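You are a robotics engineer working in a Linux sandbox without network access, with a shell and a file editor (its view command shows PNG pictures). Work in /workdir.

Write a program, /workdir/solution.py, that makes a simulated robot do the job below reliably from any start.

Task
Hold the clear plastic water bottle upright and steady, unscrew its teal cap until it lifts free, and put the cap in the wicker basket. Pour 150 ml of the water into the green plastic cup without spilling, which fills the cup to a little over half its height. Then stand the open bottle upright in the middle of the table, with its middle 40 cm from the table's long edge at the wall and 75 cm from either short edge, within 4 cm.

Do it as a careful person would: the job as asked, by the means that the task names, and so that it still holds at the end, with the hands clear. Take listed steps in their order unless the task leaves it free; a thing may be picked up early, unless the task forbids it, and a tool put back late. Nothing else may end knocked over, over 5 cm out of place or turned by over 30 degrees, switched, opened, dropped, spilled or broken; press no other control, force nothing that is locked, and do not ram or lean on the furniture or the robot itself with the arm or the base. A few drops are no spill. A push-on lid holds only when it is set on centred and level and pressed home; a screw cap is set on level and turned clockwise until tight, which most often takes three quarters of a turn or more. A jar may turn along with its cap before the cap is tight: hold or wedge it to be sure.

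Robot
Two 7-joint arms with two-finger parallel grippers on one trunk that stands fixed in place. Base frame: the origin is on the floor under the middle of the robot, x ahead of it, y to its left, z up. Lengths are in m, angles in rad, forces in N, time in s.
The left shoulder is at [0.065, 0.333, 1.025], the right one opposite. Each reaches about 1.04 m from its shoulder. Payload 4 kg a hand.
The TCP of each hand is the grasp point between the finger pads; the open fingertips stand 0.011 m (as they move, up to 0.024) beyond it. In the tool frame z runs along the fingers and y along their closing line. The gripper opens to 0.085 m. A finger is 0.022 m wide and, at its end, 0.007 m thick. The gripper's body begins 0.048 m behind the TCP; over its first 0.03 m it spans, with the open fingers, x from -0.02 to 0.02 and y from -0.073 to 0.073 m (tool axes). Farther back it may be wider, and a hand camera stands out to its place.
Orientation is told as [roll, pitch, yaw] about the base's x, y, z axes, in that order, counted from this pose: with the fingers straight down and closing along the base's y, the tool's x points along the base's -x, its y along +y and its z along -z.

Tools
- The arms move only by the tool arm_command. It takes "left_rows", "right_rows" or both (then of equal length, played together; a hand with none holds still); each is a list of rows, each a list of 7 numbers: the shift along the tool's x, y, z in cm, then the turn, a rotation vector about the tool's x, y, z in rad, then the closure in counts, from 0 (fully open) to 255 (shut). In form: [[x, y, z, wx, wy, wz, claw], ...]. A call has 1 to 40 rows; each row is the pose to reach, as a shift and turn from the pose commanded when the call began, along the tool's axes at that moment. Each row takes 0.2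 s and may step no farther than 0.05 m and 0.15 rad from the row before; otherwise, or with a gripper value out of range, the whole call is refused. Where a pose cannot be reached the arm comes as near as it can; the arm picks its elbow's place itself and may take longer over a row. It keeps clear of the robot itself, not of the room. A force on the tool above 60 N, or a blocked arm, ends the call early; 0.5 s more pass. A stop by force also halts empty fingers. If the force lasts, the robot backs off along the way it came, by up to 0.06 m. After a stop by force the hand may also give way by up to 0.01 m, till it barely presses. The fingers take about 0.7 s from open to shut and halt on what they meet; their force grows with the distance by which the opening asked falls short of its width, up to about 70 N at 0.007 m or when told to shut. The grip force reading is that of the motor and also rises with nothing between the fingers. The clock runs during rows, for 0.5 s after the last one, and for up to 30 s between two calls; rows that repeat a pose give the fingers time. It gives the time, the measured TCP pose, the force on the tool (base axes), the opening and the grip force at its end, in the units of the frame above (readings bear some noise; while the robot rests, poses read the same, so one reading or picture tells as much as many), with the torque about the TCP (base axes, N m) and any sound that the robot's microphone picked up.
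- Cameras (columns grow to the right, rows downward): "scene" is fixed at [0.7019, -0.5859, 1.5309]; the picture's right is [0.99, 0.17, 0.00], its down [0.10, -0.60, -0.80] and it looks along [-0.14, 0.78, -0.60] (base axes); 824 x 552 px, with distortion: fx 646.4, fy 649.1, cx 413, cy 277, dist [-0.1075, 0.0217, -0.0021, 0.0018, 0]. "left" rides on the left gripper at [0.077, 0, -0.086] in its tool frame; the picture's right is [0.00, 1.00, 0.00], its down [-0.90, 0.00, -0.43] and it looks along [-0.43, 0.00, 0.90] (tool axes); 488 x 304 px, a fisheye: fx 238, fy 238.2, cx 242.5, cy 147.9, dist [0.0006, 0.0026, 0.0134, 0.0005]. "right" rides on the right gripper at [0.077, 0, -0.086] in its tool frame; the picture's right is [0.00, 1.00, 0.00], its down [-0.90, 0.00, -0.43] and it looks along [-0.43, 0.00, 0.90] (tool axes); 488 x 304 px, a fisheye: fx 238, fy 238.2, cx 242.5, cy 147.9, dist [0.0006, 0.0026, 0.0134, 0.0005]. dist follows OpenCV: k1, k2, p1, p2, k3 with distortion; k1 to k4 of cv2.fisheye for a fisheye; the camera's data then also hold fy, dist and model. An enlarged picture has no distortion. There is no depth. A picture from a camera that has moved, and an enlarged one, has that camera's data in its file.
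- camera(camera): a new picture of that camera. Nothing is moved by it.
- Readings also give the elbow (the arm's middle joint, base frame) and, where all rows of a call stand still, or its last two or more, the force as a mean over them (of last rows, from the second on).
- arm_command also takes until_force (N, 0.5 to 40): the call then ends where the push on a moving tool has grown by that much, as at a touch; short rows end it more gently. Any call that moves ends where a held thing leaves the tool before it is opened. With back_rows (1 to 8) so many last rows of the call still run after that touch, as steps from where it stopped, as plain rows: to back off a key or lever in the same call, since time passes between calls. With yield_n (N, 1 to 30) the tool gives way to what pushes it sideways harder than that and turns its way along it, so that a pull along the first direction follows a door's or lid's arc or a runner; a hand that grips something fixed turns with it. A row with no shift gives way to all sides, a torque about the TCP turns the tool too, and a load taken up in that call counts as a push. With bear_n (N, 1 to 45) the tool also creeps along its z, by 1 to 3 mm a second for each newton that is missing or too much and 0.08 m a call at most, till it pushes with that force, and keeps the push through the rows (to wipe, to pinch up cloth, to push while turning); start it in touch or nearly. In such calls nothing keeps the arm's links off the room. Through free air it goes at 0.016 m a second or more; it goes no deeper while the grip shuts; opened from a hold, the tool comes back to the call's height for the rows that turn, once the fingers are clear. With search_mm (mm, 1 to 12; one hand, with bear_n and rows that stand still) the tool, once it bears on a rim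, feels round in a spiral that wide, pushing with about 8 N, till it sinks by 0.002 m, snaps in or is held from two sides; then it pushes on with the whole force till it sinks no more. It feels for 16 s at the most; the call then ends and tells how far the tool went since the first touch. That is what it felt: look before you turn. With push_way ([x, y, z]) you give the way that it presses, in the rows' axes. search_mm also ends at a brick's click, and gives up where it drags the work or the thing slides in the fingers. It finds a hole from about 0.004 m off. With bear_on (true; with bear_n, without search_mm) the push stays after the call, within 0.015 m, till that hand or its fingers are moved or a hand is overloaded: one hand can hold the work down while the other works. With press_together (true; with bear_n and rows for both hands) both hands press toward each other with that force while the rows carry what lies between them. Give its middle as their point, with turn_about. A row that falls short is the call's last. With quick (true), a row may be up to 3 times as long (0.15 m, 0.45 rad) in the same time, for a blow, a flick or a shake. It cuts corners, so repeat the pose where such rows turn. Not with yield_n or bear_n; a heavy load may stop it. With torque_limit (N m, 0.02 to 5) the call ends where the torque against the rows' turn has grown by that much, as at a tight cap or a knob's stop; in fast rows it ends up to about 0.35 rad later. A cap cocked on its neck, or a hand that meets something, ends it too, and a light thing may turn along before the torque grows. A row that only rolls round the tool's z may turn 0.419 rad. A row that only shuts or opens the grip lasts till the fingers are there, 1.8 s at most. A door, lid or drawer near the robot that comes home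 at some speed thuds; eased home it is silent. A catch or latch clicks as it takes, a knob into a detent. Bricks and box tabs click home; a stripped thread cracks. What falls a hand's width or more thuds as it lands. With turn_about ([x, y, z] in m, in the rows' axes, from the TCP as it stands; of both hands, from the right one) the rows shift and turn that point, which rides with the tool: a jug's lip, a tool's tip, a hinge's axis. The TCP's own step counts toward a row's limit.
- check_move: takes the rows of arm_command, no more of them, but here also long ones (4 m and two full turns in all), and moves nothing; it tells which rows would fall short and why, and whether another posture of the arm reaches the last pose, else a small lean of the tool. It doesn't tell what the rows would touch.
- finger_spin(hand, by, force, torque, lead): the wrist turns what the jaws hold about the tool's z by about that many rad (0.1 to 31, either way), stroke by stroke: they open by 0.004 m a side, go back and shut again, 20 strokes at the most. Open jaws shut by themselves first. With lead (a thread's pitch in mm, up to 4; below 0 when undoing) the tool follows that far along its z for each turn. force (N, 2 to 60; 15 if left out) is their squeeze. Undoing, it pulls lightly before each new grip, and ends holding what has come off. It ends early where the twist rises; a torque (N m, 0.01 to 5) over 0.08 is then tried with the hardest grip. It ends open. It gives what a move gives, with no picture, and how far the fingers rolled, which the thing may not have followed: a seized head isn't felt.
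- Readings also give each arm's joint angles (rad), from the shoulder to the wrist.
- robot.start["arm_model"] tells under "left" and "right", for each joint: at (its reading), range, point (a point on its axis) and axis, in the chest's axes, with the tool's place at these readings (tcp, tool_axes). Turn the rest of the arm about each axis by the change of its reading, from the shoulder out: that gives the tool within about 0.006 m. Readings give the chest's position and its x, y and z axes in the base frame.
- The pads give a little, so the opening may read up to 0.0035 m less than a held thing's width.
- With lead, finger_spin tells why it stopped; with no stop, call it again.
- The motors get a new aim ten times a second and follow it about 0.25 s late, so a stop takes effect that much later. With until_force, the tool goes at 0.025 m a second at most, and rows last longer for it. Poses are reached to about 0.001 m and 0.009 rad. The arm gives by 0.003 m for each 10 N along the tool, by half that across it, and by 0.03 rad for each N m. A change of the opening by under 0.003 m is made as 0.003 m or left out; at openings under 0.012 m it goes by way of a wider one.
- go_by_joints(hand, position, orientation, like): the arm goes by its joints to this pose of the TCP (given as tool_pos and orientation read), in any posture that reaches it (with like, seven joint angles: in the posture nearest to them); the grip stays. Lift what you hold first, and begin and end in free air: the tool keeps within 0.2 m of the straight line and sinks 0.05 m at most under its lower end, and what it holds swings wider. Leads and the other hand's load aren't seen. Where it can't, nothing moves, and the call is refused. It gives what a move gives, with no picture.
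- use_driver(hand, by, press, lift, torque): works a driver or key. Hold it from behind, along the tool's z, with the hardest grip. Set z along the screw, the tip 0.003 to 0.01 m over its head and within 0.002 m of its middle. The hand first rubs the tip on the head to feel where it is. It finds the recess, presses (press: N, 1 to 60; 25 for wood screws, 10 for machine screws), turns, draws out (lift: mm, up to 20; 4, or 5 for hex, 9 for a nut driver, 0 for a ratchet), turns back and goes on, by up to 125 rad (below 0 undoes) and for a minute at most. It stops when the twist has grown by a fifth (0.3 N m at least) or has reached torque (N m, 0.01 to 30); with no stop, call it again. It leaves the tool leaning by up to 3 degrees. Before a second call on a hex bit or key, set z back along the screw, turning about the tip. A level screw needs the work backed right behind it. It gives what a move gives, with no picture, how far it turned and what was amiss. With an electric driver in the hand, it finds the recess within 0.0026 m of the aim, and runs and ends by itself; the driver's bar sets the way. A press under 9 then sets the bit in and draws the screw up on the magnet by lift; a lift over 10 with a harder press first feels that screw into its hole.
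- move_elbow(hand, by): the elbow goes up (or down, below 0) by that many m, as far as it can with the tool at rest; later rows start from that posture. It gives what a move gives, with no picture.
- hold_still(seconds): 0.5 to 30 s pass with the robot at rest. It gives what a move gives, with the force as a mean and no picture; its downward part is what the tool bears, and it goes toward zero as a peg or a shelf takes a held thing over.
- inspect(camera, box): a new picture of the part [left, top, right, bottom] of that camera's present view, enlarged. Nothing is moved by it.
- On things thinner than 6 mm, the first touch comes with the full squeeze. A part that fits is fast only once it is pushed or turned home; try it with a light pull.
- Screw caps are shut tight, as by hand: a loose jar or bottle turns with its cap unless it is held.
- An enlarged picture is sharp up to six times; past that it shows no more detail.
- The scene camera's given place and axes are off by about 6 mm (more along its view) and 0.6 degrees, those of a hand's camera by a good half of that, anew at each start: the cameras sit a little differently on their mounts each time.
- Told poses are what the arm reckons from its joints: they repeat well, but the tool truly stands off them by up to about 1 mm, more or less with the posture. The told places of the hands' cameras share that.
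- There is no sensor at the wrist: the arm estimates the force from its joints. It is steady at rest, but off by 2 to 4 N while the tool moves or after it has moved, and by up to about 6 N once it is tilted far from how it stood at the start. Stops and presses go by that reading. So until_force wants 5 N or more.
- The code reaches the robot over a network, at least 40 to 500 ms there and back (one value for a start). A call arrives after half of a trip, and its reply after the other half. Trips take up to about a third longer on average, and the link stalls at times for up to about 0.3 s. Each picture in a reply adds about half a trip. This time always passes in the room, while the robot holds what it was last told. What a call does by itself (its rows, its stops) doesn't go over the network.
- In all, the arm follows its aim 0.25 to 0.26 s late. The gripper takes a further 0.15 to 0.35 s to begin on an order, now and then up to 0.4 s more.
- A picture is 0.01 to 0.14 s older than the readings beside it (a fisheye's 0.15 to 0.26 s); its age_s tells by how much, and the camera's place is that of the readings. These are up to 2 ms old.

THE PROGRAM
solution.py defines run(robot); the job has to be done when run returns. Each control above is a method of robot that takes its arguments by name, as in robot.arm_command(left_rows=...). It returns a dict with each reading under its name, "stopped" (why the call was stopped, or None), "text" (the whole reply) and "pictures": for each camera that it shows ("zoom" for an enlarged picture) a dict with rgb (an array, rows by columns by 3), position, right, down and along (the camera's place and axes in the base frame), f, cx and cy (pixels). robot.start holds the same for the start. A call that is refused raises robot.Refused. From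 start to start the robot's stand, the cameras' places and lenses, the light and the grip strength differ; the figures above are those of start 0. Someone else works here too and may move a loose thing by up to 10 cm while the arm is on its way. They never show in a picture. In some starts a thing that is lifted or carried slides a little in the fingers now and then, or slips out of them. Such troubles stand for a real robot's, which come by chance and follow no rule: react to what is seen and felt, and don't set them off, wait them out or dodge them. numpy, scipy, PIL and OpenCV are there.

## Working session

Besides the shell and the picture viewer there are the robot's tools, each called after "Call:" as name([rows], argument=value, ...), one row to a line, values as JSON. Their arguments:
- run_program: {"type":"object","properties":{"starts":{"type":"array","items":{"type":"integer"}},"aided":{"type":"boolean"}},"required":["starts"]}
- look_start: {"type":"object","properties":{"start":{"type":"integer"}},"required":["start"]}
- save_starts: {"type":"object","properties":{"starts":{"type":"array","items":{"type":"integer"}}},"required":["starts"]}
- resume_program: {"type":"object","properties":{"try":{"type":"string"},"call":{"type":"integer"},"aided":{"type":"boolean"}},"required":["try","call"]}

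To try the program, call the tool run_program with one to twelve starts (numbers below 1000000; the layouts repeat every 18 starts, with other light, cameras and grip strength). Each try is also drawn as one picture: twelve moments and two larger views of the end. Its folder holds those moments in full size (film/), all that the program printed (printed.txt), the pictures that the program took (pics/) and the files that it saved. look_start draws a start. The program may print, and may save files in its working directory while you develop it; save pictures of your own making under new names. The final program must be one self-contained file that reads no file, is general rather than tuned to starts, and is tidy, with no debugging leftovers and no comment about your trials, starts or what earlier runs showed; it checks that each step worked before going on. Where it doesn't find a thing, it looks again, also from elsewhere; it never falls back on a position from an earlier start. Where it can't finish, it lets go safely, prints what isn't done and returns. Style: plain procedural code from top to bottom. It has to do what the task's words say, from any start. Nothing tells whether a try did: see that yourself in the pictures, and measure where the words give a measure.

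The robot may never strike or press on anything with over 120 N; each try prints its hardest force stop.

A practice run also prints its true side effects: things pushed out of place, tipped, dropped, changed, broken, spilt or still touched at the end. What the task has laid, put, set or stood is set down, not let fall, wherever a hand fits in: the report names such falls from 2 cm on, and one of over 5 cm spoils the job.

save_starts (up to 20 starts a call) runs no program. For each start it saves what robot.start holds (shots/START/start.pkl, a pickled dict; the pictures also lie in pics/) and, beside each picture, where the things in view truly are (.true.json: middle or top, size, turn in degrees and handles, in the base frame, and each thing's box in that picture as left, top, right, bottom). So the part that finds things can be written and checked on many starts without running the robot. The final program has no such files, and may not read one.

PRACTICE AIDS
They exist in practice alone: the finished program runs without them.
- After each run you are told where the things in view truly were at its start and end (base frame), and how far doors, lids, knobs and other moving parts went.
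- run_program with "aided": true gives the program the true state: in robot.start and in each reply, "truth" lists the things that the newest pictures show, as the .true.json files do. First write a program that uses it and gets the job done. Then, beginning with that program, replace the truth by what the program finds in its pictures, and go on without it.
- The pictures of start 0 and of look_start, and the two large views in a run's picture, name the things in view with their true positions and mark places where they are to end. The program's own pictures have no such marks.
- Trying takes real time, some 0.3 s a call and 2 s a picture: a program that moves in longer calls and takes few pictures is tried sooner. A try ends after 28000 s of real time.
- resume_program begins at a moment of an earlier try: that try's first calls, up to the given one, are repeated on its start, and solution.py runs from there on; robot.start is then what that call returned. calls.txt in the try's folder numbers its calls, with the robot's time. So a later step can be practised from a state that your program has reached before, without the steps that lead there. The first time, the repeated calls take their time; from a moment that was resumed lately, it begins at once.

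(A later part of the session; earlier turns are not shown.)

```bash
cd /workdir; ls; ls runs; wc -l src/*; cat src/build.sh; cat src/a_head.py
```

```text
__pycache__
dev
pics
runs
shots
solution.py
src
start0
002_start0
003_start0
004_start0
005_start0
006_start0
007_start0
008_start0
009_start0
010_start0
011_start1
011_start2
011_start3
012_start1
   89 src/a_head.py
  218 src/b_see.py
    3 src/build.sh
  163 src/c_move.py
  352 src/d_steps.py
   50 src/z_debug.py
  875 total
cd /workdir/src
if [ "$1" = clean ]; then cat a_head.py b_see.py c_move.py d_steps.py > ../solution.py; else cat a_head.py b_see.py c_move.py d_steps.py z_debug.py > ../solution.py; fi
python3 -m py_compile ../solution.py && echo built
"""Open the water bottle, put its cap in the basket, pour 150 ml into the cup, stand the bottle mid-table.

The right hand holds the bottle from the side. The left hand surveys the table, unscrews the cap
and then watches the water line in the cup. Lengths are in m and places in the base frame; the
place of a standing thing is the middle of its foot.
"""
import warnings

import cv2
import numpy as np
from scipy.ndimage import map_coordinates
from scipy.optimize import least_squares
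from scipy.spatial.transform import Rotation

UP = np.array([0.0, 0.0, 1.0])
FINGERS_DOWN = np.diag([-1.0, 1.0, -1.0])
CAMERA_AT, CAMERA_PITCH = np.array([0.077, 0.0, -0.086]), 0.4457
SHOULDERS = {'left': np.array([0.065, 0.333, 1.025]), 'right': np.array([0.065, -0.333, 1.025])}
WRIST_TO_TCP = 0.31

TABLE_LENGTH, TABLE_DEPTH = 1.5, 0.8
BOTTLE_RADIUS, BANDS = 0.0335, ((0.072, 0.081), (0.117, 0.128))
RING_HEIGHT, RING_RADII, MOUTH_HEIGHT, MOUTH_RADIUS = 0.2165, (0.0125, 0.016), 0.233, 0.0125
CAP_TOP, CAP_RADIUS = 0.236, 0.016
CUP_HEIGHT, RIM_RADIUS, CUP_INNER_RADIUS, CUP_TAPER, CUP_DEPTH = 0.0995, 0.0361, 0.0352, 0.088, 0.0965
BASKET_HALF, BASKET_HEIGHT = np.array([0.17, 0.11]), 0.11

# Lowest and highest hue (degrees), saturation and value.
COLOURS = {'teal': ((168, 0.45, 30), (202, 2, 999)), 'green': ((75, 0.33, 4), (155, 2, 999)),
           'wood': ((22, 0.64, 35), (52, 2, 999)), 'wicker': ((18, 0.3, 12), (55, 0.64, 999)),
           'finger': ((-99, -1, -99), (999, 0.3, 55))}

GRIP_HEIGHT = 0.10
WANTED_ML = 150

state = {}


class Stuck(Exception):
    """A step cannot be finished."""


class Slipped(Stuck):
    """What a hand held has left its fingers."""


# ---------------------------------------------------------------- geometry

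def unit(v):
    return v / np.linalg.norm(v, axis=-1, keepdims=True)


def heading(angle):
    """Level unit vectors at these angles from the base's x."""
    return np.stack([np.cos(angle), np.sin(angle), np.zeros_like(angle)], -1)


def turned(axis, angle):
    return Rotation.from_rotvec(axis * angle).as_matrix()


def frame(z, x):
    """Axes with this z, and their x as near to the given one as can be."""
    z = unit(np.array(z, float))
    x = unit(x - z * np.dot(x, z))
    return np.c_[x, np.cross(z, x), z]


def grid(*ranges):
    return np.stack(np.meshgrid(*ranges, indexing='ij'), -1).reshape(-1, len(ranges))


def apart(a, b):
    """Level distance."""
    return np.linalg.norm((a - b)[..., :2], axis=-1)


def tool_pose(hand):
    reading = state['reading']
    axes = Rotation.from_euler('xyz', reading[hand + '_orientation']).as_matrix() @ FINGERS_DOWN
    return np.array(reading[hand + '_tool_pos']), axes


def viewing_pose(eye, target, top):
    """Tool pose that puts its camera at eye, looking at target, with the picture's top towards top."""
    axes = frame(target - eye, top) @ turned(np.array([0.0, 1.0, 0.0]), CAMERA_PITCH)
    return eye - axes @ CAMERA_AT, axes
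```

```bash
cd /workdir; cat src/b_see.py
```

```text
# ---------------------------------------------------------------- finding things in pictures

def pixels(pic, points):
    v = (points - pic['position']) @ np.array([pic['right'], pic['down'], pic['along']]).T
    depth = np.maximum(v[..., 2], 1e-3)
    x, y = v[..., 0] / depth, v[..., 1] / depth
    if pic.get('model') == 'fisheye':
        r = np.hypot(x, y) + 1e-9
        angle = np.arctan(r)
        scale = angle * np.polyval([*pic['dist'][::-1], 1], angle ** 2) / r
        x, y = x * scale, y * scale
    elif pic.get('dist') is not None:
        k1, k2, p1, p2, k3 = pic['dist']
        r2 = np.minimum(x * x + y * y, 2.0)
        scale = np.polyval([k3, k2, k1, 1], r2)
        x, y = (x * scale + 2 * p1 * x * y + p2 * (r2 + 2 * x * x),
                y * scale + 2 * p2 * x * y + p1 * (r2 + 2 * y * y))
    return np.stack([pic['f'] * x + pic['cx'], pic.get('fy', pic['f']) * y + pic['cy']], -1)


def sample(pic, image, points):
    """The image's values where these points show; 0 outside the picture."""
    uv = pixels(pic, points)
    return map_coordinates(image, [uv[..., 1], uv[..., 0]], order=1)


def smooth(pic, sigma=0.7):
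    return cv2.GaussianBlur(pic['rgb'].astype(np.float32), (0, 0), sigma)


def colour(pic, name):
    """How much each pixel has the named colour, from 0 to 1."""
    hsv = cv2.cvtColor(smooth(pic), cv2.COLOR_RGB2HSV)
    low, high = np.array(COLOURS[name], np.float32)
    return np.clip((np.minimum(hsv - low, high - hsv) / np.float32([12, 0.12, 8])).min(2) + 0.5, 0, 1)


def tealness(pic):
    red, green, blue = cv2.split(smooth(pic))
    return ((green + blue) / 2 - red) / 250


def fit_edges(pic, image, points, normals, axes, steps, first_reach=5):
    """The shift along axes that lays the points on edges where the image falls off along their normals."""
    shift = np.zeros(3)
    for step, reach in zip(steps, (first_reach, 5, 5)):
        shifts = shift + step * grid(*[np.arange(-reach, reach + 1)] * len(axes)) @ axes
        at, across = points + shifts[:, None], normals * max(step, 0.0006)
        score = np.clip(sample(pic, image, at - across) - sample(pic, image, at + across), -0.5, 0.5).mean(1)
        shift = shifts[score.argmax()]
    return shift, score.max()


def sight_axes(pic, point):
    """Two axes across the line of sight and a longer one along it, where a picture tells least."""
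    return frame(point - pic['position'], np.array(pic['right'])).T * [[1], [1], [2.5]]


def mount_error(pic, hand):
    """How far a hand's camera sits off its told place (tool axes), from the edges of the open finger pads."""
    edges = [([-8, 42.5, 10.5], [8, 42.5, 10.5], [0, 0.7, -0.7]), ([-10.6, 42.7, -24], [-10.6, 42.7, 7], [0.7, 0.7, 0]),
             ([11, 43.8, -24], [11, 43.8, 9], [0, -1, 0]), ([11, 49.3, -24], [11, 49.3, -3], [0, 1, 0]),
             ([11, 45, -26.4], [11, 49, -26.4], [0, 0, -1]), ([-11, 42.5, -25.9], [-11, 44, -25.9], [0, 0, 1])]
    points = np.concatenate([np.linspace(a, b, 8) for a, b, _ in edges]) / 1000
    normals = np.repeat([n for _, _, n in edges], 8, 0)
    points, normals = (np.r_[v, v * [1, -1, 1]] for v in (points, normals))
    tcp, axes = tool_pose(hand)
    shift, score = fit_edges(pic, np.log(smooth(pic).max(2) + 10), tcp + points @ axes.T, normals @ axes.T,
                             axes.T * [[1], [1], [1.4]], (0.0018, 0.0006, 0.0002))
    return -axes.T @ shift if score > 0.3 else None


def find_table(pic):
    """The middle of the table top, from its outline in a hand's picture and its known length."""
    mask = cv2.morphologyEx((colour(pic, 'wood') > 0.5).astype(np.uint8), cv2.MORPH_OPEN, np.ones((3, 3)))
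    outlines = [c for c in cv2.findContours(mask, cv2.RETR_EXTERNAL, cv2.CHAIN_APPROX_NONE)[0]
                if cv2.contourArea(c) > 300]
    if not outlines:
        return None
    lens = np.array([[pic['f'], 0, pic['cx']], [0, pic['fy'], pic['cy']], [0, 0, 1]])
    xy = cv2.fisheye.undistortPoints(np.concatenate(outlines).astype(float), lens, np.array(pic['dist'], float))[:, 0]
    rays = np.c_[xy, np.ones(len(xy))] @ np.array([pic['right'], pic['down'], pic['along']])
    middle, sides, _ = cv2.minAreaRect((rays[:, :2] / -rays[:, 2:]).astype(np.float32))
    height = TABLE_LENGTH / max(sides)
    if abs(min(sides) * height - TABLE_DEPTH) > 0.04:
        return None
    return pic['position'] + height * np.array([*middle, -1])


def places(near, step):
    """Places on the table to try: round near, or all over it."""
    middle, half = (state['table'], (TABLE_DEPTH / 2, TABLE_LENGTH / 2)) if near is None else (near, (0.13, 0.13))
    return middle + grid(*[np.arange(-h, h, step) for h in half], [0.0])


def find_round_thing(pic, name, parts, near, least):
    """Where an upright round thing stands. Each part is a weight and marks as (to the camera, aside, up)."""
    feet = places(near, 0.005)
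    front = unit((pic['position'] - feet) * [1, 1, 0])
    axes = np.stack([front, np.cross(UP, front), np.broadcast_to(UP, front.shape)], 1)
    image = colour(pic, name)
    score = sum(weight * sample(pic, image, feet[:, None] + marks @ axes).mean(1) for weight, marks in parts)
    best = (score > score.max() - 0.03) & (apart(feet, feet[score.argmax()]) < 0.03)
    return feet[best].mean(0) if score.max() > least else None


def arc(radius, height, degrees, count):
    return radius * heading(np.radians(np.linspace(-degrees, degrees, count))) + height * UP


def find_cap(pic, near=None, height=CAP_TOP - 0.008):
    """The place under the cap, which is at this height over the table."""
    parts = [(1.0, arc(0.008, height, 144, 5)),
             (-1.0, np.r_[grid([0], [-0.026, 0.026], [height]), -arc(0.026, -height - 0.014, 70, 4),
                          arc(0.026, height - 0.018, 70, 4)])]
    return find_round_thing(pic, 'teal', parts, near, 0.85)


def find_bottle(pic, near=None):
    """The bottle by the two teal bands of its label; from afar or above, by its cap."""
    low, high = np.mean(BANDS, 1)
    parts = [(0.5, arc(BOTTLE_RADIUS, low, 60, 5)), (0.5, arc(BOTTLE_RADIUS, high, 60, 5)),
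             (-1.0, arc(BOTTLE_RADIUS, (low + high) / 2, 50, 5)), (-0.7, arc(BOTTLE_RADIUS, low - 0.02, 50, 3)),
             (-0.7, grid([0], [-0.043, 0.043], [low, high]))]
    foot = find_round_thing(pic, 'teal', parts, near, 0.6)
    return find_cap(pic, near) if foot is None and state['capped'] else foot


def find_cup(pic, near=None):
    parts = [(0.5, arc(0.03, CUP_HEIGHT, 150, 6)), (0.5, np.r_[arc(0.025, 0.01, 70, 3), arc(0.028, 0.05, 80, 3)]),
             (-1.0, np.r_[-arc(0.045, -CUP_HEIGHT, 90, 5), arc(0.041, 0, 70, 3), arc(0.043, 0.05, 90, 2)])]
    return find_round_thing(pic, 'green', parts, near, 0.6)


def find_basket(pic, near=None):
    """The basket's place and the angle of its long side. Parts out of view or behind the fingers don't count."""
    wicker = cv2.blur(colour(pic, 'wicker'), (5, 5))
    shown = np.maximum(wicker, 1 - colour(pic, 'finger'))
    outline = np.array([p for p in grid(np.linspace(-1, 1, 5), np.linspace(-1, 1, 3)) if abs(p).max() == 1])
    inside, foot, outside = (np.c_[outline * (BASKET_HALF + margin), np.full(len(outline), height)] for margin, height
                             in ((-0.012, BASKET_HEIGHT), (-0.035, 0.01), (0.02, BASKET_HEIGHT)))
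    parts = ((wicker - 0.6 * shown, np.r_[inside, foot]), (0.15 * shown - 0.5 * wicker, outside))
    feet, best = places(near, 0.012), (0.17, None)
    for angle in np.radians(np.arange(-90, 90, 10)):
        score = sum(sample(pic, image, feet[:, None] + marks @ turned(UP, angle).T).mean(1) for image, marks in parts)
        if score.max() > best[0]:
            best = score.max(), np.r_[feet[score.argmax()], angle]
    return best[1]


def fit_label(pic, foot):
    """The upright bottle's foot, exactly, from a close view of the label's bands."""
    facing = frame(UP, pic['position'] - foot)
    points, normals = [], []
    for low, high in BANDS:
        ends = arc(BOTTLE_RADIUS, 0, np.degrees(np.arccos(BOTTLE_RADIUS / apart(pic['position'], foot))), 2)
        points += [arc(BOTTLE_RADIUS, low, 65, 9), arc(BOTTLE_RADIUS, high, 65, 9)]
        normals += [np.tile(-UP, (9, 1)), np.tile(UP, (9, 1))]
        points += [ends + height * UP for height in np.linspace(low + 0.002, high - 0.002, 4)]
        normals += [unit(ends)] * 4
    points.append(-arc(BOTTLE_RADIUS, -BANDS[1][1], 65, 9))
    normals.append(np.tile(UP, (9, 1)))
    shift, score = fit_edges(pic, tealness(pic), foot + np.concatenate(points) @ facing.T,
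                             np.concatenate(normals) @ facing.T, sight_axes(pic, foot + 0.1 * UP),
                             (0.003, 0.001, 0.0003))
    return foot + shift, score


def fit_cap(pic, top):
    """The middle of the cap's bright top face, seen from above."""
    rim = arc(CAP_RADIUS, 0, 175, 36)
    shift, score = fit_edges(pic, tealness(pic), top + rim, unit(rim), sight_axes(pic, top), (0.003, 0.001, 0.0003))
    return top + shift, score


def fit_rim(pic, rim):
    """The middle of the cup's rim, from its bright crest; the crest's size gives the distance."""
    image, out = smooth(pic)[..., 1], heading(np.linspace(0, 2 * np.pi, 120, endpoint=False))
    design = np.c_[out[:, :2], np.ones(len(out))]
    for reach in (0.009, 0.005, 0.003, 0.003):
        offsets = np.arange(-reach, reach, 0.0001)
        values = sample(pic, image, rim + out[:, None] * (RIM_RADIUS + offsets)[:, None])
        crest = np.minimum(values[:, 10:-10] - values[:, :-20], values[:, 10:-10] - values[:, 20:])
        found = offsets[10:-10][crest.argmax(1)]
        fit = least_squares(lambda x: design @ x - found, np.zeros(3), loss='cauchy', f_scale=0.0004)
        dx, dy, wider = fit.x
        rim = pic['position'] + (rim + [dx, dy, 0] - pic['position']) * RIM_RADIUS / (RIM_RADIUS + wider)
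    return rim, np.mean(abs(fit.fun) < 0.0005)


def fit_ring(pic):
    """The place of the bottle's neck ring in the right hand's axes; it lies in the plane between the pads."""
    tcp, axes = tool_pose('right')
    out = np.tile(np.roll(arc(1, 0, 172, 24), 1, axis=1), (2, 1))
    points = state['ring'] + out * np.repeat(RING_RADII, 24)[:, None]
    shift, score = fit_edges(pic, tealness(pic), tcp + points @ axes.T, out * np.repeat([-1, 1], 24)[:, None] @ axes.T,
                             axes.T[[0, 2]], (0.002, 0.0007, 0.0003), first_reach=22)
    return state['ring'] + axes.T @ shift, score


def water_in_cup(pic, rim):
    """Millilitres in the cup, from where the far wall's green gives way to the water's grey; 0 if none shows."""
    red, green, blue = cv2.split(smooth(pic, 1.0))
    image = np.clip((green - red) / (red + green + blue + 10), 0, 0.22)
    far_side = arc(1, 0, 65, 27) @ frame(UP, rim - pic['position']).T
    depths = np.arange(0.015, CUP_DEPTH, 0.0002)[:, None, None]
    wall = rim + (CUP_INNER_RADIUS - CUP_TAPER * depths) * far_side - depths * UP
    sight = pic['position'] - wall
    shown = apart(wall + sight * depths / sight[..., 2:], rim) < CUP_INNER_RADIUS - 0.0015
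    profile = np.array([np.median(row[ok]) for row, ok in zip(sample(pic, image, wall), shown) if ok.sum() > 8])
    step = np.convolve(profile, np.repeat([-1, 1], 8) / 8, 'valid')
    if step.max() < 0.05:
        return 0.0
    depth = depths[step.argmax() + 8].item() - 0.0001
    top, bottom = CUP_INNER_RADIUS - CUP_TAPER * depth, CUP_INNER_RADIUS - CUP_TAPER * CUP_DEPTH
    return 1e6 * np.pi / 3 * (CUP_DEPTH - depth) * (top * top + top * bottom + bottom * bottom)
```

```bash
cd /workdir; cat src/c_move.py; cat src/z_debug.py
```

```text
# ---------------------------------------------------------------- moving and looking

def reading(hand, name):
    return state['reading'][hand + '_' + name]


def play(robot, hand, rows, **options):
    """Runs rows of shift (m) and turn in the tool's axes. Tells whether a force or torque ended them."""
    rows = [[*(100 * np.array(row[:3], float)).tolist(), *map(float, row[3:]), state['claw'][hand]] for row in rows]
    state['reading'] = robot.arm_command(**{hand + '_rows': rows}, **options)
    stopped = state['reading']['stopped']
    if stopped and 'left the tool' in stopped:
        raise Slipped(f'the {hand} hand lost its hold')
    if stopped and not options:
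        raise Stuck(f'the {hand} arm was {stopped}')
    return bool(stopped)


def follow(robot, hand, poses, **options):
    for first in range(0, len(poses), 40):
        tcp, axes = tool_pose(hand)
        rows = [[*axes.T @ (p - tcp), *Rotation.from_matrix(axes.T @ a).as_rotvec()] for p, a in poses[first:first + 40]]
        if play(robot, hand, rows, **options):
            return True
    return False


def line(start, end, step, turn, ease=True):
    """Poses from start to end, at most step and turn apart."""
    rotation = Rotation.from_matrix(end[1] @ start[1].T).as_rotvec()
    length = max(np.linalg.norm(end[0] - start[0]) / step, np.linalg.norm(rotation) / turn, 0.1)
    shares = np.linspace(0, 1, int(np.ceil(length * (1.5 if ease else 1))) + 1)[1:]
    shares = shares ** 2 * (3 - 2 * shares) if ease else shares
    return [(start[0] + s * (end[0] - start[0]), turned(rotation, s) @ start[1]) for s in shares]


def move(robot, hand, position, axes=None, step=0.04, turn=0.13, within=0.01):
    start = tool_pose(hand)
    follow(robot, hand, line(start, (position, start[1] if axes is None else axes), step, turn))
    if np.linalg.norm(tool_pose(hand)[0] - position) > within:
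        raise Stuck(f'the {hand} hand cannot reach {np.round(position, 2)}')


def rise(robot, hand, height, **options):
    """Straight up, till the TCP is at least this high over the table."""
    tcp = tool_pose(hand)[0]
    if tcp[2] < state['table'][2] + height - 0.002:
        move(robot, hand, np.r_[tcp[:2], state['table'][2] + height], **options)


def feel_down(robot, hand, way, force):
    """Lowers the hand by this much at most, and tells whether it touched something."""
    tcp, axes = tool_pose(hand)
    return follow(robot, hand, line((tcp, axes), (tcp - way * UP, axes), 0.003, 1, ease=False), until_force=force)


def roll(robot, hand, angle):
    for _ in range(2):
        play(robot, hand, [[0, 0, 0, 0, 0, a] for a in np.linspace(0, angle / 2, 6)[1:]])


def grip(robot, hand, claw):
    """Sets the closure and gives the grip force. Letting go on purpose is no slip."""
    state['claw'][hand] = int(claw)
    state['reading'] = robot.arm_command(**{hand + '_rows': [[0, 0, 0, 0, 0, 0, int(claw)]] * 2})
    return reading(hand, 'gripper_force')


def wait(robot, seconds):
    state['reading'] = robot.hold_still(seconds=seconds)


def change_posture(robot, hand, position, axes, like):
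    with warnings.catch_warnings():
        warnings.simplefilter('ignore')
        orientation = Rotation.from_matrix(axes @ FINGERS_DOWN).as_euler('xyz')
    state['reading'] = robot.go_by_joints(hand=hand, position=np.array(position, float).tolist(),
                                          orientation=orientation.tolist(), like=like)
    if state['reading']['stopped']:
        error = Slipped if 'left the tool' in state['reading']['stopped'] else Stuck
        raise error(f"the {hand} arm was {state['reading']['stopped']}")


def corrected(pic, camera):
    if camera not in state['mount']:
        return pic
    return dict(pic, position=np.array(pic['position']) + tool_pose(camera)[1] @ state['mount'][camera])


def look(robot, camera):
    return corrected(robot.camera(camera=camera)['pictures'][camera], camera)


def zoom(robot, camera, pic, point, half):
    """An enlarged picture of what lies within half of this point, as pic shows it."""
    size = np.array(pic['rgb'].shape[1::-1])
    reach = min(half * pic['f'] / np.linalg.norm(point - pic['position']), size[1] / 2)
    middle = np.clip(pixels(pic, point), reach, size - reach)
    reply = robot.inspect(camera=camera, box=[int(v) for v in (*middle - reach, *middle + reach)])
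    return dict(corrected(reply['pictures']['zoom'], camera), time=reply['time_s'])


def survey_view(robot, aside=0.0):
    """Takes the left hand up to where its camera overlooks the table, and gives the picture."""
    if 'table' in state:
        rise(robot, 'left', 0.33, within=0.1)
    eye = np.array([0.40, 0.2 + aside, 1.44])
    change_posture(robot, 'left', *viewing_pose(eye, eye + [0.32, -aside / 2, -0.65], np.array([1.0, 0, 1])),
                   like=[0.5, -0.3, -0.1, 1.6, 0.3, 1.2, -0.6])
    return look(robot, 'left')


def search(robot, name, find, pic, near=None):
    """Finds a thing in this picture; failing that, in new ones from other places."""
    found = find(pic, near)
    for aside in (0.0, 0.12, -0.12):
        if found is None:
            found = find(survey_view(robot, aside))
        if found is None and aside == 0:
            found = find(look(robot, 'scene'))
    if found is None:
        raise Stuck(f'the {name} is nowhere to be seen')
    return found


# ---------------------------------------------------------------- where there is room

def in_basket(points):
    """Places in the basket's own axes."""
    return (points - state['basket'][:3]) @ turned(UP, state['basket'][3])


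def room_for_hand(feet, along):
    """The gap to cup and basket of the right hand that holds the bottle at these feet, its fingers along."""
    room = np.inf
    for back, radius in ((0.0, 0.058), (0.04, 0.073), (0.1, 0.073), (0.16, 0.073), (0.24, 0.055), (0.32, 0.055)):
        points = feet - back * along
        beyond = abs(in_basket(points)[..., :2]) - BASKET_HALF
        to_basket = np.linalg.norm(np.maximum(beyond, 0), axis=-1) + np.minimum(beyond.max(-1), 0)
        room = np.minimum(room, np.minimum(to_basket, apart(points, state['cup']) - RIM_RADIUS) - radius)
    return room


def right_reaches(feet, along):
    wrist = apart(feet - WRIST_TO_TCP * along, SHOULDERS['right'])
    return (wrist > 0.275) & (wrist < 0.69)


def left_reaches(points):
    """Whether the left hand gets there with its fingers straight down."""
    return np.linalg.norm(points + WRIST_TO_TCP * UP - SHOULDERS['left'], axis=-1) < 0.693


def best_hold(feet, cost):
    """Of these places for the bottle, the best one, and the way that the right fingers point there."""
    yaws = np.radians(np.arange(-40, 71, 5))
    feet, along = feet[:, None], heading(yaws)
    total = cost[:, None] + 0.03 * abs(yaws - 0.3) - 3 * np.minimum(room_for_hand(feet, along), 0.03)
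    total += ~(right_reaches(feet, along) & right_reaches(feet - 0.12 * along, along))
    place, yaw = np.unravel_index(total.argmin(), total.shape)
    return feet[place, 0], along[yaw]




# ---- debug harness (not part of the program)
import pickle as _pk, time as _time
np.set_printoptions(precision=4, suppress=True, linewidth=200)
_T = {}
_N = [0]
def _truth(r):
    for t in r.get('truth', []) or []:
        if t['name'] in ('water bottle', 'plastic cup', 'wicker basket') or (t['name'] == 'bottle cap' and abs(t['size'][0] - 0.033) < 0.002 and abs(t['size'][2] - 0.016) < 0.002):
            old = _T.get(t['name'])
            if old and t['name'] in ('plastic cup', 'wicker basket') and np.linalg.norm(np.subtract(old['centre'], t['centre'])) > 0.003:
                print('   !!MOVED', t['name'], old['centre'], t['centre'], t['yaw'])
            _T[t['name']] = t
def _tr():
    if 'water bottle' not in _T: return ''
    b = _T['water bottle']; p, R = tool_pose('right')
    return f" B={b['centre']} tilt={b['tilt']} yaw={b['yaw']} inR={np.round(1000 * R.T @ (np.array(b['centre']) - p))} cap={_T.get('bottle cap', {}).get('centre')}"
class _Robot:
    def __init__(s, r): s.r = r; s.start = r.start; s.Refused = r.Refused
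    def __getattr__(s, n):
        def call(**k):
            r = getattr(s.r, n)(**k); _truth(r); _N[0] += 1
            heard = [l for l in r['text'].split('\n') if l.startswith('heard')]
            if n in ('arm_command', 'go_by_joints', 'hold_still'):
                h = 'left' if 'left_rows' in k or k.get('hand') == 'left' else 'right'
                state['reading'] = r
                print(f"  #{_N[0]} {r['time_s']} {n[:3]} {h[0]} n={len(k.get(h + '_rows', []))} p={r[h + '_tool_pos']} c={state['claw'][h]} w={r[h + '_gripper_width']} g={r[h + '_gripper_force']} F={r.get(h + '_mean force', r[h + '_ft_force'])} Mz={r[h + '_moment'][2]} q={np.round(r[h + '_joint angles'], 1).tolist()}{_tr()}", heard or '', (r['stopped'] or '')[:75])
            return r
        return call
def _wrap(name, save=False):
    f = globals()[name]
    def g(*a, **k):
        t = _time.process_time()
        if not save: print(f'>> {name}')
        out = f(*a, **k)
        if save:
            print(f'  #{_N[0]} {name} -> {out} cpu={_time.process_time() - t:.2f}')
            _pk.dump({'args': a, 'kw': k, 'out': out, 'state': {x: y for x, y in state.items() if x != 'reading'}, 'reading': {x: y for x, y in state['reading'].items() if x not in ('pictures', 'arm_model')}, 'truth': dict(_T)}, open(f'd_{_N[0]:03d}_{name}.pkl', 'wb'))
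        return out
    g.__name__ = name
    globals()[name] = g
for _n in ('mount_error', 'find_table', 'find_bottle', 'find_cap', 'find_cup', 'find_basket', 'fit_label', 'fit_cap', 'fit_rim', 'fit_ring', 'water_in_cup'): _wrap(_n, True)
for _n in ('survey', 'take_bottle', 'approach_bottle', 'carry_bottle', 'set_bottle_down', 'sight_cap', 'twist_cap_off', 'stow_cap', 'line_up_with_cup', 'stand_upright', 'pour', 'stand_bottle_in_the_middle', 'pick_up_cap'):
    if _n in globals(): _wrap(_n)
_run = run
def run(robot):
    _T.clear(); _N[0] = 0; _truth(robot.start)
    _run(_Robot(robot))
    print('END', {k: v for k, v in state.items() if k in ('poured', 'table', 'bottle', 'cup')})
```

```bash
cd /workdir; cat src/d_steps.py
```

```text
# ---------------------------------------------------------------- the table and what is on it

def survey(robot):
    """Checks the hands' cameras against their fingers, then finds the table, bottle, cup and basket."""
    for hand in ('left', 'right'):
        if reading(hand, 'gripper_width') < 0.083:
            grip(robot, hand, 0)
        error = mount_error(look(robot, hand), hand)
        if error is None:
            roll(robot, hand, -0.8)
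            error = mount_error(look(robot, hand), hand)
        state['mount'][hand] = np.zeros(3) if error is None else error
    for aside in (0.0, -0.12, 0.12):
        pic = survey_view(robot, aside)
        table = find_table(pic)
        if table is not None:
            break
    else:
        raise Stuck('the edges of the table are nowhere to be seen')
    state['table'] = table
    for name, find in (('bottle', find_bottle), ('cup', find_cup), ('basket', find_basket)):
        state[name] = search(robot, name, find, pic)
    change_posture(robot, 'right', [0.49, 0.0, table[2] + 0.37], frame(heading(0.2), UP),
                   like=[0.6, 0.4, -0.4, 2.4, -0.6, -1.4, 0.3])


# ---------------------------------------------------------------- holding and carrying the bottle

def holds_bottle():
    return reading('right', 'gripper_force') > 3 and reading('right', 'gripper_width') > 0.055


def squeeze_bottle(robot, wanted=20.5):
    """Closes on the bottle firmly, but short of crushing it. Small changes of closure go by way of a wider one."""
    claw = 66
    for _ in range(5):
        if claw < state['claw']['right'] + 9:
            grip(robot, 'right', min(claw, state['claw']['right']) - 10)
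        force = grip(robot, 'right', claw)
        if wanted - 1.5 < force < wanted + 2:
            break
        claw += int(np.clip(round((wanted - force) / 1.7), -8, 8))
    if not holds_bottle():
        raise Slipped('the right hand closed on nothing')
    state['ring'] = np.array([RING_HEIGHT - GRIP_HEIGHT, 0, 0])


def centre_on_bottle(robot):
    """Puts the open right hand exactly round the bottle that stands between its fingers, if it does."""
    tcp, axes = tool_pose('right')
    foot, score = fit_label(look(robot, 'right'), np.r_[tcp[:2], state['table'][2]])
    if score < 0.03 or abs(foot[2] - state['table'][2]) > 0.008:
        return False
    state['bottle'] = np.r_[foot[:2], state['table'][2]]
    move(robot, 'right', state['bottle'] + GRIP_HEIGHT * UP, frame(axes[:, 2] * [1, 1, 0], UP), step=0.01)
    return True


def approach_bottle(robot):
    """Brings the open right hand round the bottle, looking on the way. Gives up if the bottle has moved."""
    foot, along = best_hold(state['bottle'][None], np.zeros(1))
    axes = frame(along, UP)
    rise(robot, 'right', 0.32, within=0.05)
    move(robot, 'right', foot - 0.12 * along + 0.32 * UP, axes, within=0.04)
    for back, height in ((0.12, 0.17), (0.07, GRIP_HEIGHT)):
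        move(robot, 'right', foot - back * along + height * UP, axes, within=0.04)
        pic = look(robot, 'right')
        state['bottle'] = search(robot, 'bottle', find_bottle, pic, foot)
        seen, score = fit_label(pic, state['bottle'])
        if apart(state['bottle'], foot) > 0.03 or score < 0.025:
            return False
        foot = state['bottle'] = seen
        state['cup'] = next(c for c in (find_cup(pic, state['cup']), state['cup']) if c is not None)
    state['table'][2] = foot[2]
    move(robot, 'right', foot - 0.06 * along + GRIP_HEIGHT * UP, step=0.015)
    move(robot, 'right', foot + GRIP_HEIGHT * UP, step=0.015)
    return True


def take_bottle(robot):
    """Grips the standing bottle anew with the right hand, which may be round it already."""
    grip(robot, 'right', 0)
    near = apart(tool_pose('right')[0], state['bottle']) < 0.02
    for _ in range(5):
        if (near or approach_bottle(robot)) and centre_on_bottle(robot):
            return squeeze_bottle(robot)
        near = False
    raise Stuck('the right hand did not get round the bottle')


def carry_bottle(robot, foot, along):
    """Carries the bottle upright to over this place: just clear of the table, or over cup and basket."""
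    start, end = tool_pose('right'), (foot + GRIP_HEIGHT * UP, frame(along, UP))
    free = all(room_for_hand(p, a[:, 2]) > 0.01 for p, a in line(start, end, 0.02, 0.1))
    lift = 0.02 if free else BASKET_HEIGHT + 0.035
    rise(robot, 'right', GRIP_HEIGHT + lift, step=0.02, within=0.03)
    move(robot, 'right', end[0] + lift * UP, end[1], step=0.025, turn=0.08, within=0.03)
    if not holds_bottle():
        raise Slipped('the bottle has left the right hand')


def set_bottle_down(robot):
    tcp = tool_pose('right')[0]
    foot = np.r_[tcp[:2], state['table'][2]]
    if tcp[2] > foot[2] + GRIP_HEIGHT + 0.05:
        move(robot, 'right', foot + (GRIP_HEIGHT + 0.045) * UP, step=0.02)
    if not feel_down(robot, 'right', tool_pose('right')[0][2] - foot[2] - GRIP_HEIGHT + 0.02, 5):
        raise Stuck('the bottle did not meet the table')
    state['bottle'] = foot


# ---------------------------------------------------------------- the cap

def holds_cap():
    return state['claw']['left'] == 255 and 0.012 < reading('left', 'gripper_width') < 0.04


def left_hand_over_table(robot):
    """Readies the left hand, fingers down, with its wrist in the middle of its travel."""
    rise(robot, 'left', 0.33, within=0.1)
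    change_posture(robot, 'left', [0.45, 0.25, state['table'][2] + 0.42], frame(-UP, heading(0.0)),
                   like=[0.6, 0.3, 0.45, 1.1, -0.15, 1.8, -0.25])


def bring_bottle_in_reach(robot):
    """Stands the bottle, in the right hand, where the left hand can come down on its cap."""
    if not holds_bottle():
        take_bottle(robot)
    if left_reaches(state['bottle'] + (CAP_TOP + 0.06) * UP):
        return
    feet = places(None, 0.01)
    feet = feet[left_reaches(feet + (CAP_TOP + 0.068) * UP) & (feet[:, 0] > state['table'][0] - TABLE_DEPTH / 2 + 0.11)]
    carry_bottle(robot, *best_hold(feet, apart(feet, state['bottle'])))
    set_bottle_down(robot)
    take_bottle(robot)


def sight_cap(robot):
    """The top of the cap, seen from above from two opposite sides; the wrist is then wound up for the turn."""
    top = state['bottle'] + CAP_TOP * UP
    left_hand_over_table(robot)
    move(robot, 'left', top + 0.06 * UP, within=0.02)
    seen = []
    for turn in (0, np.pi):
        if turn:
            roll(robot, 'left', turn)
        top, score = fit_cap(zoom(robot, 'left', look(robot, 'left'), top, 0.04), top)
        if score < 0.12:
            return None
        seen.append(top)
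    return np.mean(seen, 0)


def twist_cap_off(robot, top, press):
    """Grips the cap and gives it most of a turn. Tells whether it then lifts free."""
    axes = frame(-UP, tool_pose('left')[1][:, 0])
    grip(robot, 'left', 100)
    move(robot, 'left', top + 0.03 * UP, axes, step=0.01)
    move(robot, 'left', top + 0.01 * UP, axes, step=0.005)
    grip(robot, 'left', 255)
    if not holds_cap():
        return False
    play(robot, 'left', [[0, 0, press, 0, 0, 0]] * 2)
    slack = reading('left', 'moment')[2]
    play(robot, 'left', [[0, 0, 0, 0, 0, -a] for a in np.linspace(0.04, 0.56, 14)])
    if abs(reading('left', 'moment')[2] - slack) > 0.42:
        return False
    play(robot, 'left', [[0, 0, -press, 0, 0, 0]])
    for _ in range(2):
        play(robot, 'left', [[0, 0, -0.004 * a / (2 * np.pi), 0, 0, -a] for a in np.linspace(0.2, 2.6, 13)])
    if not play(robot, 'left', [[0, 0, -z, 0, 0, 0] for z in np.linspace(0.002, 0.014, 7)], until_force=9):
        return holds_cap()
    return False


def unscrew_cap(robot):
    """Takes the cap off while the right hand holds the bottle. Pressing down helps to keep the bottle from turning."""
    for press in (0.003, 0.005, 0.005, 0.007):
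        bring_bottle_in_reach(robot)
        top = sight_cap(robot)
        if top is not None and twist_cap_off(robot, top, press):
            state['capped'] = False
            rise(robot, 'left', CAP_TOP + 0.06, step=0.015, within=0.03)
            return roll(robot, 'left', 2.6)
        grip(robot, 'left', 0)
        rise(robot, 'left', CAP_TOP + 0.06, within=0.03)
        take_bottle(robot)
    raise Stuck('the cap does not come off')


def lay_cap_in_basket(robot):
    """Sets the held cap down on the basket's floor, looking for the basket again on the way."""
    for _ in range(4):
        foot, lengthwise = state['basket'][:3], heading(state['basket'][3])
        spot = foot - 0.04 * lengthwise
        move(robot, 'left', *viewing_pose(foot + [-0.06, 0, 0.42], foot + [-0.04, 0, 0], heading(0.0)), within=0.05)
        state['basket'] = search(robot, 'basket', find_basket, look(robot, 'left'), foot)
        if apart(state['basket'][:3], foot) > 0.025:
            continue
        foot, lengthwise = state['basket'][:3], heading(state['basket'][3])
        spot = foot - 0.04 * lengthwise
        move(robot, 'left', spot + 0.17 * UP, frame(-UP, lengthwise), within=0.03)
        seen = find_basket(look(robot, 'left'), foot)
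        if seen is not None and abs(in_basket(seen[:3])[1]) < 0.025 and abs(in_basket(seen[:3])[0]) < 0.06:
            break
    else:
        raise Stuck('the basket does not stay in place')
    move(robot, 'left', spot + 0.06 * UP, step=0.02)
    if not feel_down(robot, 'left', 0.05, 6):
        raise Stuck("the cap did not meet the basket's floor")
    grip(robot, 'left', 110)
    rise(robot, 'left', 0.18, within=0.03)
    grip(robot, 'left', 0)


def stow_cap(robot):
    lay_cap_in_basket(robot)
    cap = find_cap(look(robot, 'left'), state['basket'][:3], 0.018)
    if cap is None or (abs(in_basket(cap)[:2]) > BASKET_HALF).any():
        raise Stuck('the cap is not in the basket')


# ---------------------------------------------------------------- pouring

def pouring_way():
    """The way that the right fingers point while pouring; the bottle's mouth tips to their left."""
    yaws = np.radians(np.arange(-40, 71, 5))
    along = heading(yaws)
    feet = state['cup'] - 0.125 * np.cross(UP, along)
    cost = abs(yaws - 0.25) + 9 * ~(right_reaches(feet, along) & right_reaches(feet - 0.03 * along, along))
    return along[(cost + 9 * (room_for_hand(feet, along) < 0.005)).argmin()]


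def watch_cup(robot, along):
    """Sets the left camera opposite the bottle, looking down into the cup. Gives its picture."""
    toward = turned(UP, np.radians(105)) @ along
    target = state['cup'] + 0.08 * UP
    eye = target + 0.32 * (np.cos(np.radians(59)) * toward + np.sin(np.radians(59)) * UP)
    position, axes = viewing_pose(eye, target, turned(UP, np.radians(-70)) @ toward)
    move(robot, 'left', position + 0.08 * toward + 0.06 * UP, axes, within=0.06)
    move(robot, 'left', position, axes, within=0.04)
    return look(robot, 'left')


def left_hand_aside(robot):
    rise(robot, 'left', 0.3, within=0.1)
    move(robot, 'left', np.array([0.45, 0.33, state['table'][2] + 0.42]), frame(-UP, heading(0.0)), within=0.1)


def beside_cup(along, tilt):
    """The right hand's pose, high beside the cup, with the bottle tipped towards it by this many degrees."""
    return (state['cup'] - 0.125 * np.cross(UP, along) + 0.17 * UP, turned(-along, np.radians(tilt)) @ frame(along, UP))


def pouring_pose(along, rim, tilt):
    """The right hand's pose with the bottle's lip over the cup's middle, and shoulder and foot clear."""
    angle, ahead = np.radians(tilt), np.cross(UP, along)
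    axes = turned(-along, angle) @ frame(along, UP)
    over = max(0.015, 0.015 + 0.045 / np.tan(angle), 0.07 + MOUTH_HEIGHT * np.cos(angle) - CUP_HEIGHT)
    mouth = rim + 0.005 * ahead + over * UP + MOUTH_RADIUS * (np.sin(angle) * UP - np.cos(angle) * ahead)
    return mouth - axes @ (state['ring'] + [MOUTH_HEIGHT - RING_HEIGHT, 0, 0]), axes


def tip(robot, along, rim, tilts):
    follow(robot, 'right', [pouring_pose(along, rim, tilt) for tilt in tilts])


def line_up_with_cup(robot):
    """Brings the tipped bottle over the cup. Gives the fingers' way, the rim and the left camera's picture."""
    for _ in range(4):
        left_hand_aside(robot)
        along, cup = pouring_way(), state['cup']
        carry_bottle(robot, beside_cup(along, 0)[0] - 0.17 * UP, along)
        pic = watch_cup(robot, along)
        state['cup'] = search(robot, 'cup', find_cup, pic, cup)
        if apart(state['cup'], cup) > 0.025:
            continue
        rim, fit = fit_rim(zoom(robot, 'left', pic, state['cup'] + 0.11 * UP, 0.07), state['cup'] + CUP_HEIGHT * UP)
        state['cup'] = np.r_[rim[:2], state['table'][2]]
        move(robot, 'right', *beside_cup(along, 0), step=0.02, within=0.02)
        move(robot, 'right', *beside_cup(along, 62), turn=0.07)
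        ring, score = fit_ring(zoom(robot, 'left', pic, tool_pose('right')[0] + tool_pose('right')[1] @ state['ring'], 0.06))
        state['ring'] = ring
        move(robot, 'right', *pouring_pose(along, rim, 70), step=0.012, turn=0.04)
        close = zoom(robot, 'left', pic, rim + 0.012 * UP, 0.07)
        state['ring'], score = fit_ring(close)
        again, fit = fit_rim(close, rim)
        if fit > 0.4 and apart(again, rim) < 0.005 and score > 0.03:
            return along, rim, pic
        stand_upright(robot, along)
    raise Stuck('the bottle cannot be lined up with the cup')


def stand_upright(robot, along):
    move(robot, 'right', *beside_cup(along, 62), step=0.012, turn=0.04, within=0.03)
    move(robot, 'right', *beside_cup(along, 0), turn=0.07, within=0.03)


def pour(robot):
    along, rim, pic = line_up_with_cup(robot)
    gauge = lambda: zoom(robot, 'left', pic, rim - 0.005 * UP, 0.055)
    tip(robot, along, rim, np.linspace(70, 75, 5))
    tilt, volume, flow, then = 75, 0.0, 0.0, state['reading']['time_s']
    while tilt < 110:
        close = gauge()
        now = water_in_cup(close, rim)
        period = close['time'] - then
        flow = max((now - volume) / period, 0) if volume else 12.0 * (now > 0)
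        volume, then = now, close['time']
        if volume + flow * (0.6 + 1.0 * period) > WANTED_ML - 5:
            break
        wanted = np.clip((WANTED_ML - volume) / 4, 6, 14)
        tilt += np.clip(0.08 * (wanted - flow) + 0.03 * flow * period, -1.5, 1.0)
        tip(robot, along, rim, [tilt])
    for _ in range(5):
        tip(robot, along, rim, [tilt - 3, tilt - 6, tilt - 7])
        wait(robot, 3)
        volume = water_in_cup(gauge(), rim)
        if volume > WANTED_ML - 5:
            break
        tilt += (WANTED_ML - volume) / 30
        tip(robot, along, rim, [*np.linspace(tilt - 7, tilt, 7)[1:], *[tilt] * 3])
    tip(robot, along, rim, np.linspace(tilt - 7, 70, 8))
    wait(robot, 2)
    stand_upright(robot, along)
    state['poured'] = water_in_cup(gauge(), rim)
    left_hand_aside(robot)


# ---------------------------------------------------------------- the whole job

def stand_bottle_in_the_middle(robot):
    feet = state['table'] + grid(*[np.arange(-0.02, 0.021, 0.01)] * 2, [0.0])
    feet = feet[apart(feet, state['table']) < 0.023]
    foot, along = best_hold(feet, apart(feet, state['table']))
    carry_bottle(robot, foot, along)
    set_bottle_down(robot)
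    grip(robot, 'right', 0)
    move(robot, 'right', tool_pose('right')[0] - 0.12 * along, step=0.02, within=0.05)
    pic = look(robot, 'right')
    state['bottle'] = search(robot, 'bottle', find_bottle, pic, foot)
    rise(robot, 'right', 0.3, within=0.1)


def run(robot):
    state.clear()
    state.update(reading=robot.start, claw={'left': 0, 'right': 0}, mount={}, capped=True)
    try:
        for step in (survey, unscrew_cap, stow_cap, pour, stand_bottle_in_the_middle):
            step(robot)
    except (Stuck, robot.Refused) as why:
        print('Not done:', step.__name__, why)
```

Call:
run_program(starts=[0], aided=true)

```text
start 0: the program crashed; ended at 88 s after 51 calls; force stops 0; side effects: water bottle broken; water bottle is still touched; picture: runs/013_start0/film.png
truly, at the start (base frame, m): water bottle middle [0.67, 0.12, 0.906], turned -90.0 degrees; plastic cup middle [0.67, -0.08, 0.84], turned -90.0 degrees; wooden table top [0.85, 0.15, 0.79], turned -90.0 degrees; bottle cap middle [0.67, 0.12, 1.018], turned -90.0 degrees
truly, at the end (base frame, m): water bottle middle [0.621, 0.153, 0.906], turned -90.0 degrees; plastic cup middle [0.67, -0.08, 0.84], turned -90.0 degrees; wooden table top [0.85, 0.15, 0.79], turned -90.0 degrees; bottle cap middle [0.621, 0.153, 1.018], turned -90.0 degrees; wicker basket middle [0.65, 0.4, 0.845], turned 0.0 degrees
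[0.43, 3.87, -0.57] Mz=-0.9 q=[0.9, 1.2, -0.1, 1.7, -0.7, -1.4, 0.3] B=[0.62, 0.152, 0.906] tilt=0 yaw=-91.0 inR=[17.  0.  2.] cap=[0.62, 0.152, 1.018]  
  #44 76.2 arm r n=2 p=[0.618, 0.1517, 0.8895] c=72 w=0.0568 g=31.3 F=[0.66, 2.98, -2.24] Mz=-0.6 q=[0.9, 1.2, -0.1, 1.7, -0.7, -1.4, 0.3] B=[0.62, 0.152, 0.907] tilt=0 yaw=-91.0 inR=[18.  0.  2.] cap=[0.62, 0.152, 1.019] ['heard: crack'] 
  #45 78.0 arm r n=2 p=[0.618, 0.1517, 0.8889] c=84 w=0.0591 g=0.0 F=[0.03, 2.4, -0.39] Mz=-0.79 q=[0.9, 1.2, -0.1, 1.7, -0.7, -1.4, 0.3] B=[0.621, 0.152, 0.906] tilt=0 yaw=-90.0 inR=[17.  0.  3.] cap=[0.621, 0.152, 1.018]  
  #46 80.1 arm r n=2 p=[0.6178, 0.1517, 0.8892] c=74 w=0.0604 g=0.1 F=[0.95, 2.96, -1.33] Mz=-0.73 q=[0.9, 1.2, -0.1, 1.7, -0.7, -1.4, 0.3] B=[0.621, 0.152, 0.906] tilt=0 yaw=-90.0 inR=[17.  1.  3.] cap=[0.621, 0.152, 1.018]  
  #47 81.6 arm r n=2 p=[0.6178, 0.1516, 0.8891] c=92 w=0.0554 g=8.2 F=[0.87, 2.99, -1.59] Mz=-0.72 q=[0.9, 1.2, -0.1, 1.7, -0.7, -1.4, 0.3] B=[0.621, 0.153, 0.906] tilt=0 yaw=-90.0 inR=[17. -1.  3.] cap=[0.621, 0.153, 1.018]  
>> sight_cap
  #48 84.5 go_ l n=0 p=[0.4499, 0.2498, 1.2089] c=0 w=0.0851 g=0.0 F=[0.5, -2.1, 2.0] Mz=0.09 q=[0.4, 0.2, 0.4, 1.1, -0.1, 1.8, -0.1] B=[0.621, 0.153, 0.906] tilt=0 yaw=-90.0 inR=[17. -0.  4.] cap=[0.621, 0.153, 1.018]  
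  #49 87.0 arm l n=9 p=[0.6191, 0.151, 1.0849] c=0 w=0.0851 g=0.0 F=[1.3, -1.3, 1.3] Mz=0.18 q=[0.4, 0.7, 0.3, 0.7, -0.2, 1.8, -0.2] B=[0.621, 0.153, 0.906] tilt=0 yaw=-90.0 inR=[17. -0.  4.] cap=[0.621, 0.153, 1.018]  
Traceback (most recent call last):
  File "solution.py", line 871, in run
    _run(_Robot(robot))
    ~~~~^^^^^^^^^^^^^^^
  File "solution.py", line 820, in run
    step(robot)
    ~~~~^^^^^^^
  File "solution.py", line 650, in unscrew_cap
    top = sight_cap(robot)
  File "solution.py", line 858, in g
    out = f(*a, **k)
  File "solution.py", line 617, in sight_cap
    top, score = fit_cap(zoom(robot, 'left', look(robot, 'left'), top, 0.04), top)
                         ~~~~^^^^^^^^^^^^^^^^^^^^^^^^^^^^^^^^^^^^^^^^^^^^^^^
  File "solution.py", line 407, in zoom
    return dict(corrected(reply['pictures']['zoom'], camera), time=reply['time_s'])
                                                                   ~~~~~^^^^^^^^^^
KeyError: 'time_s'
```

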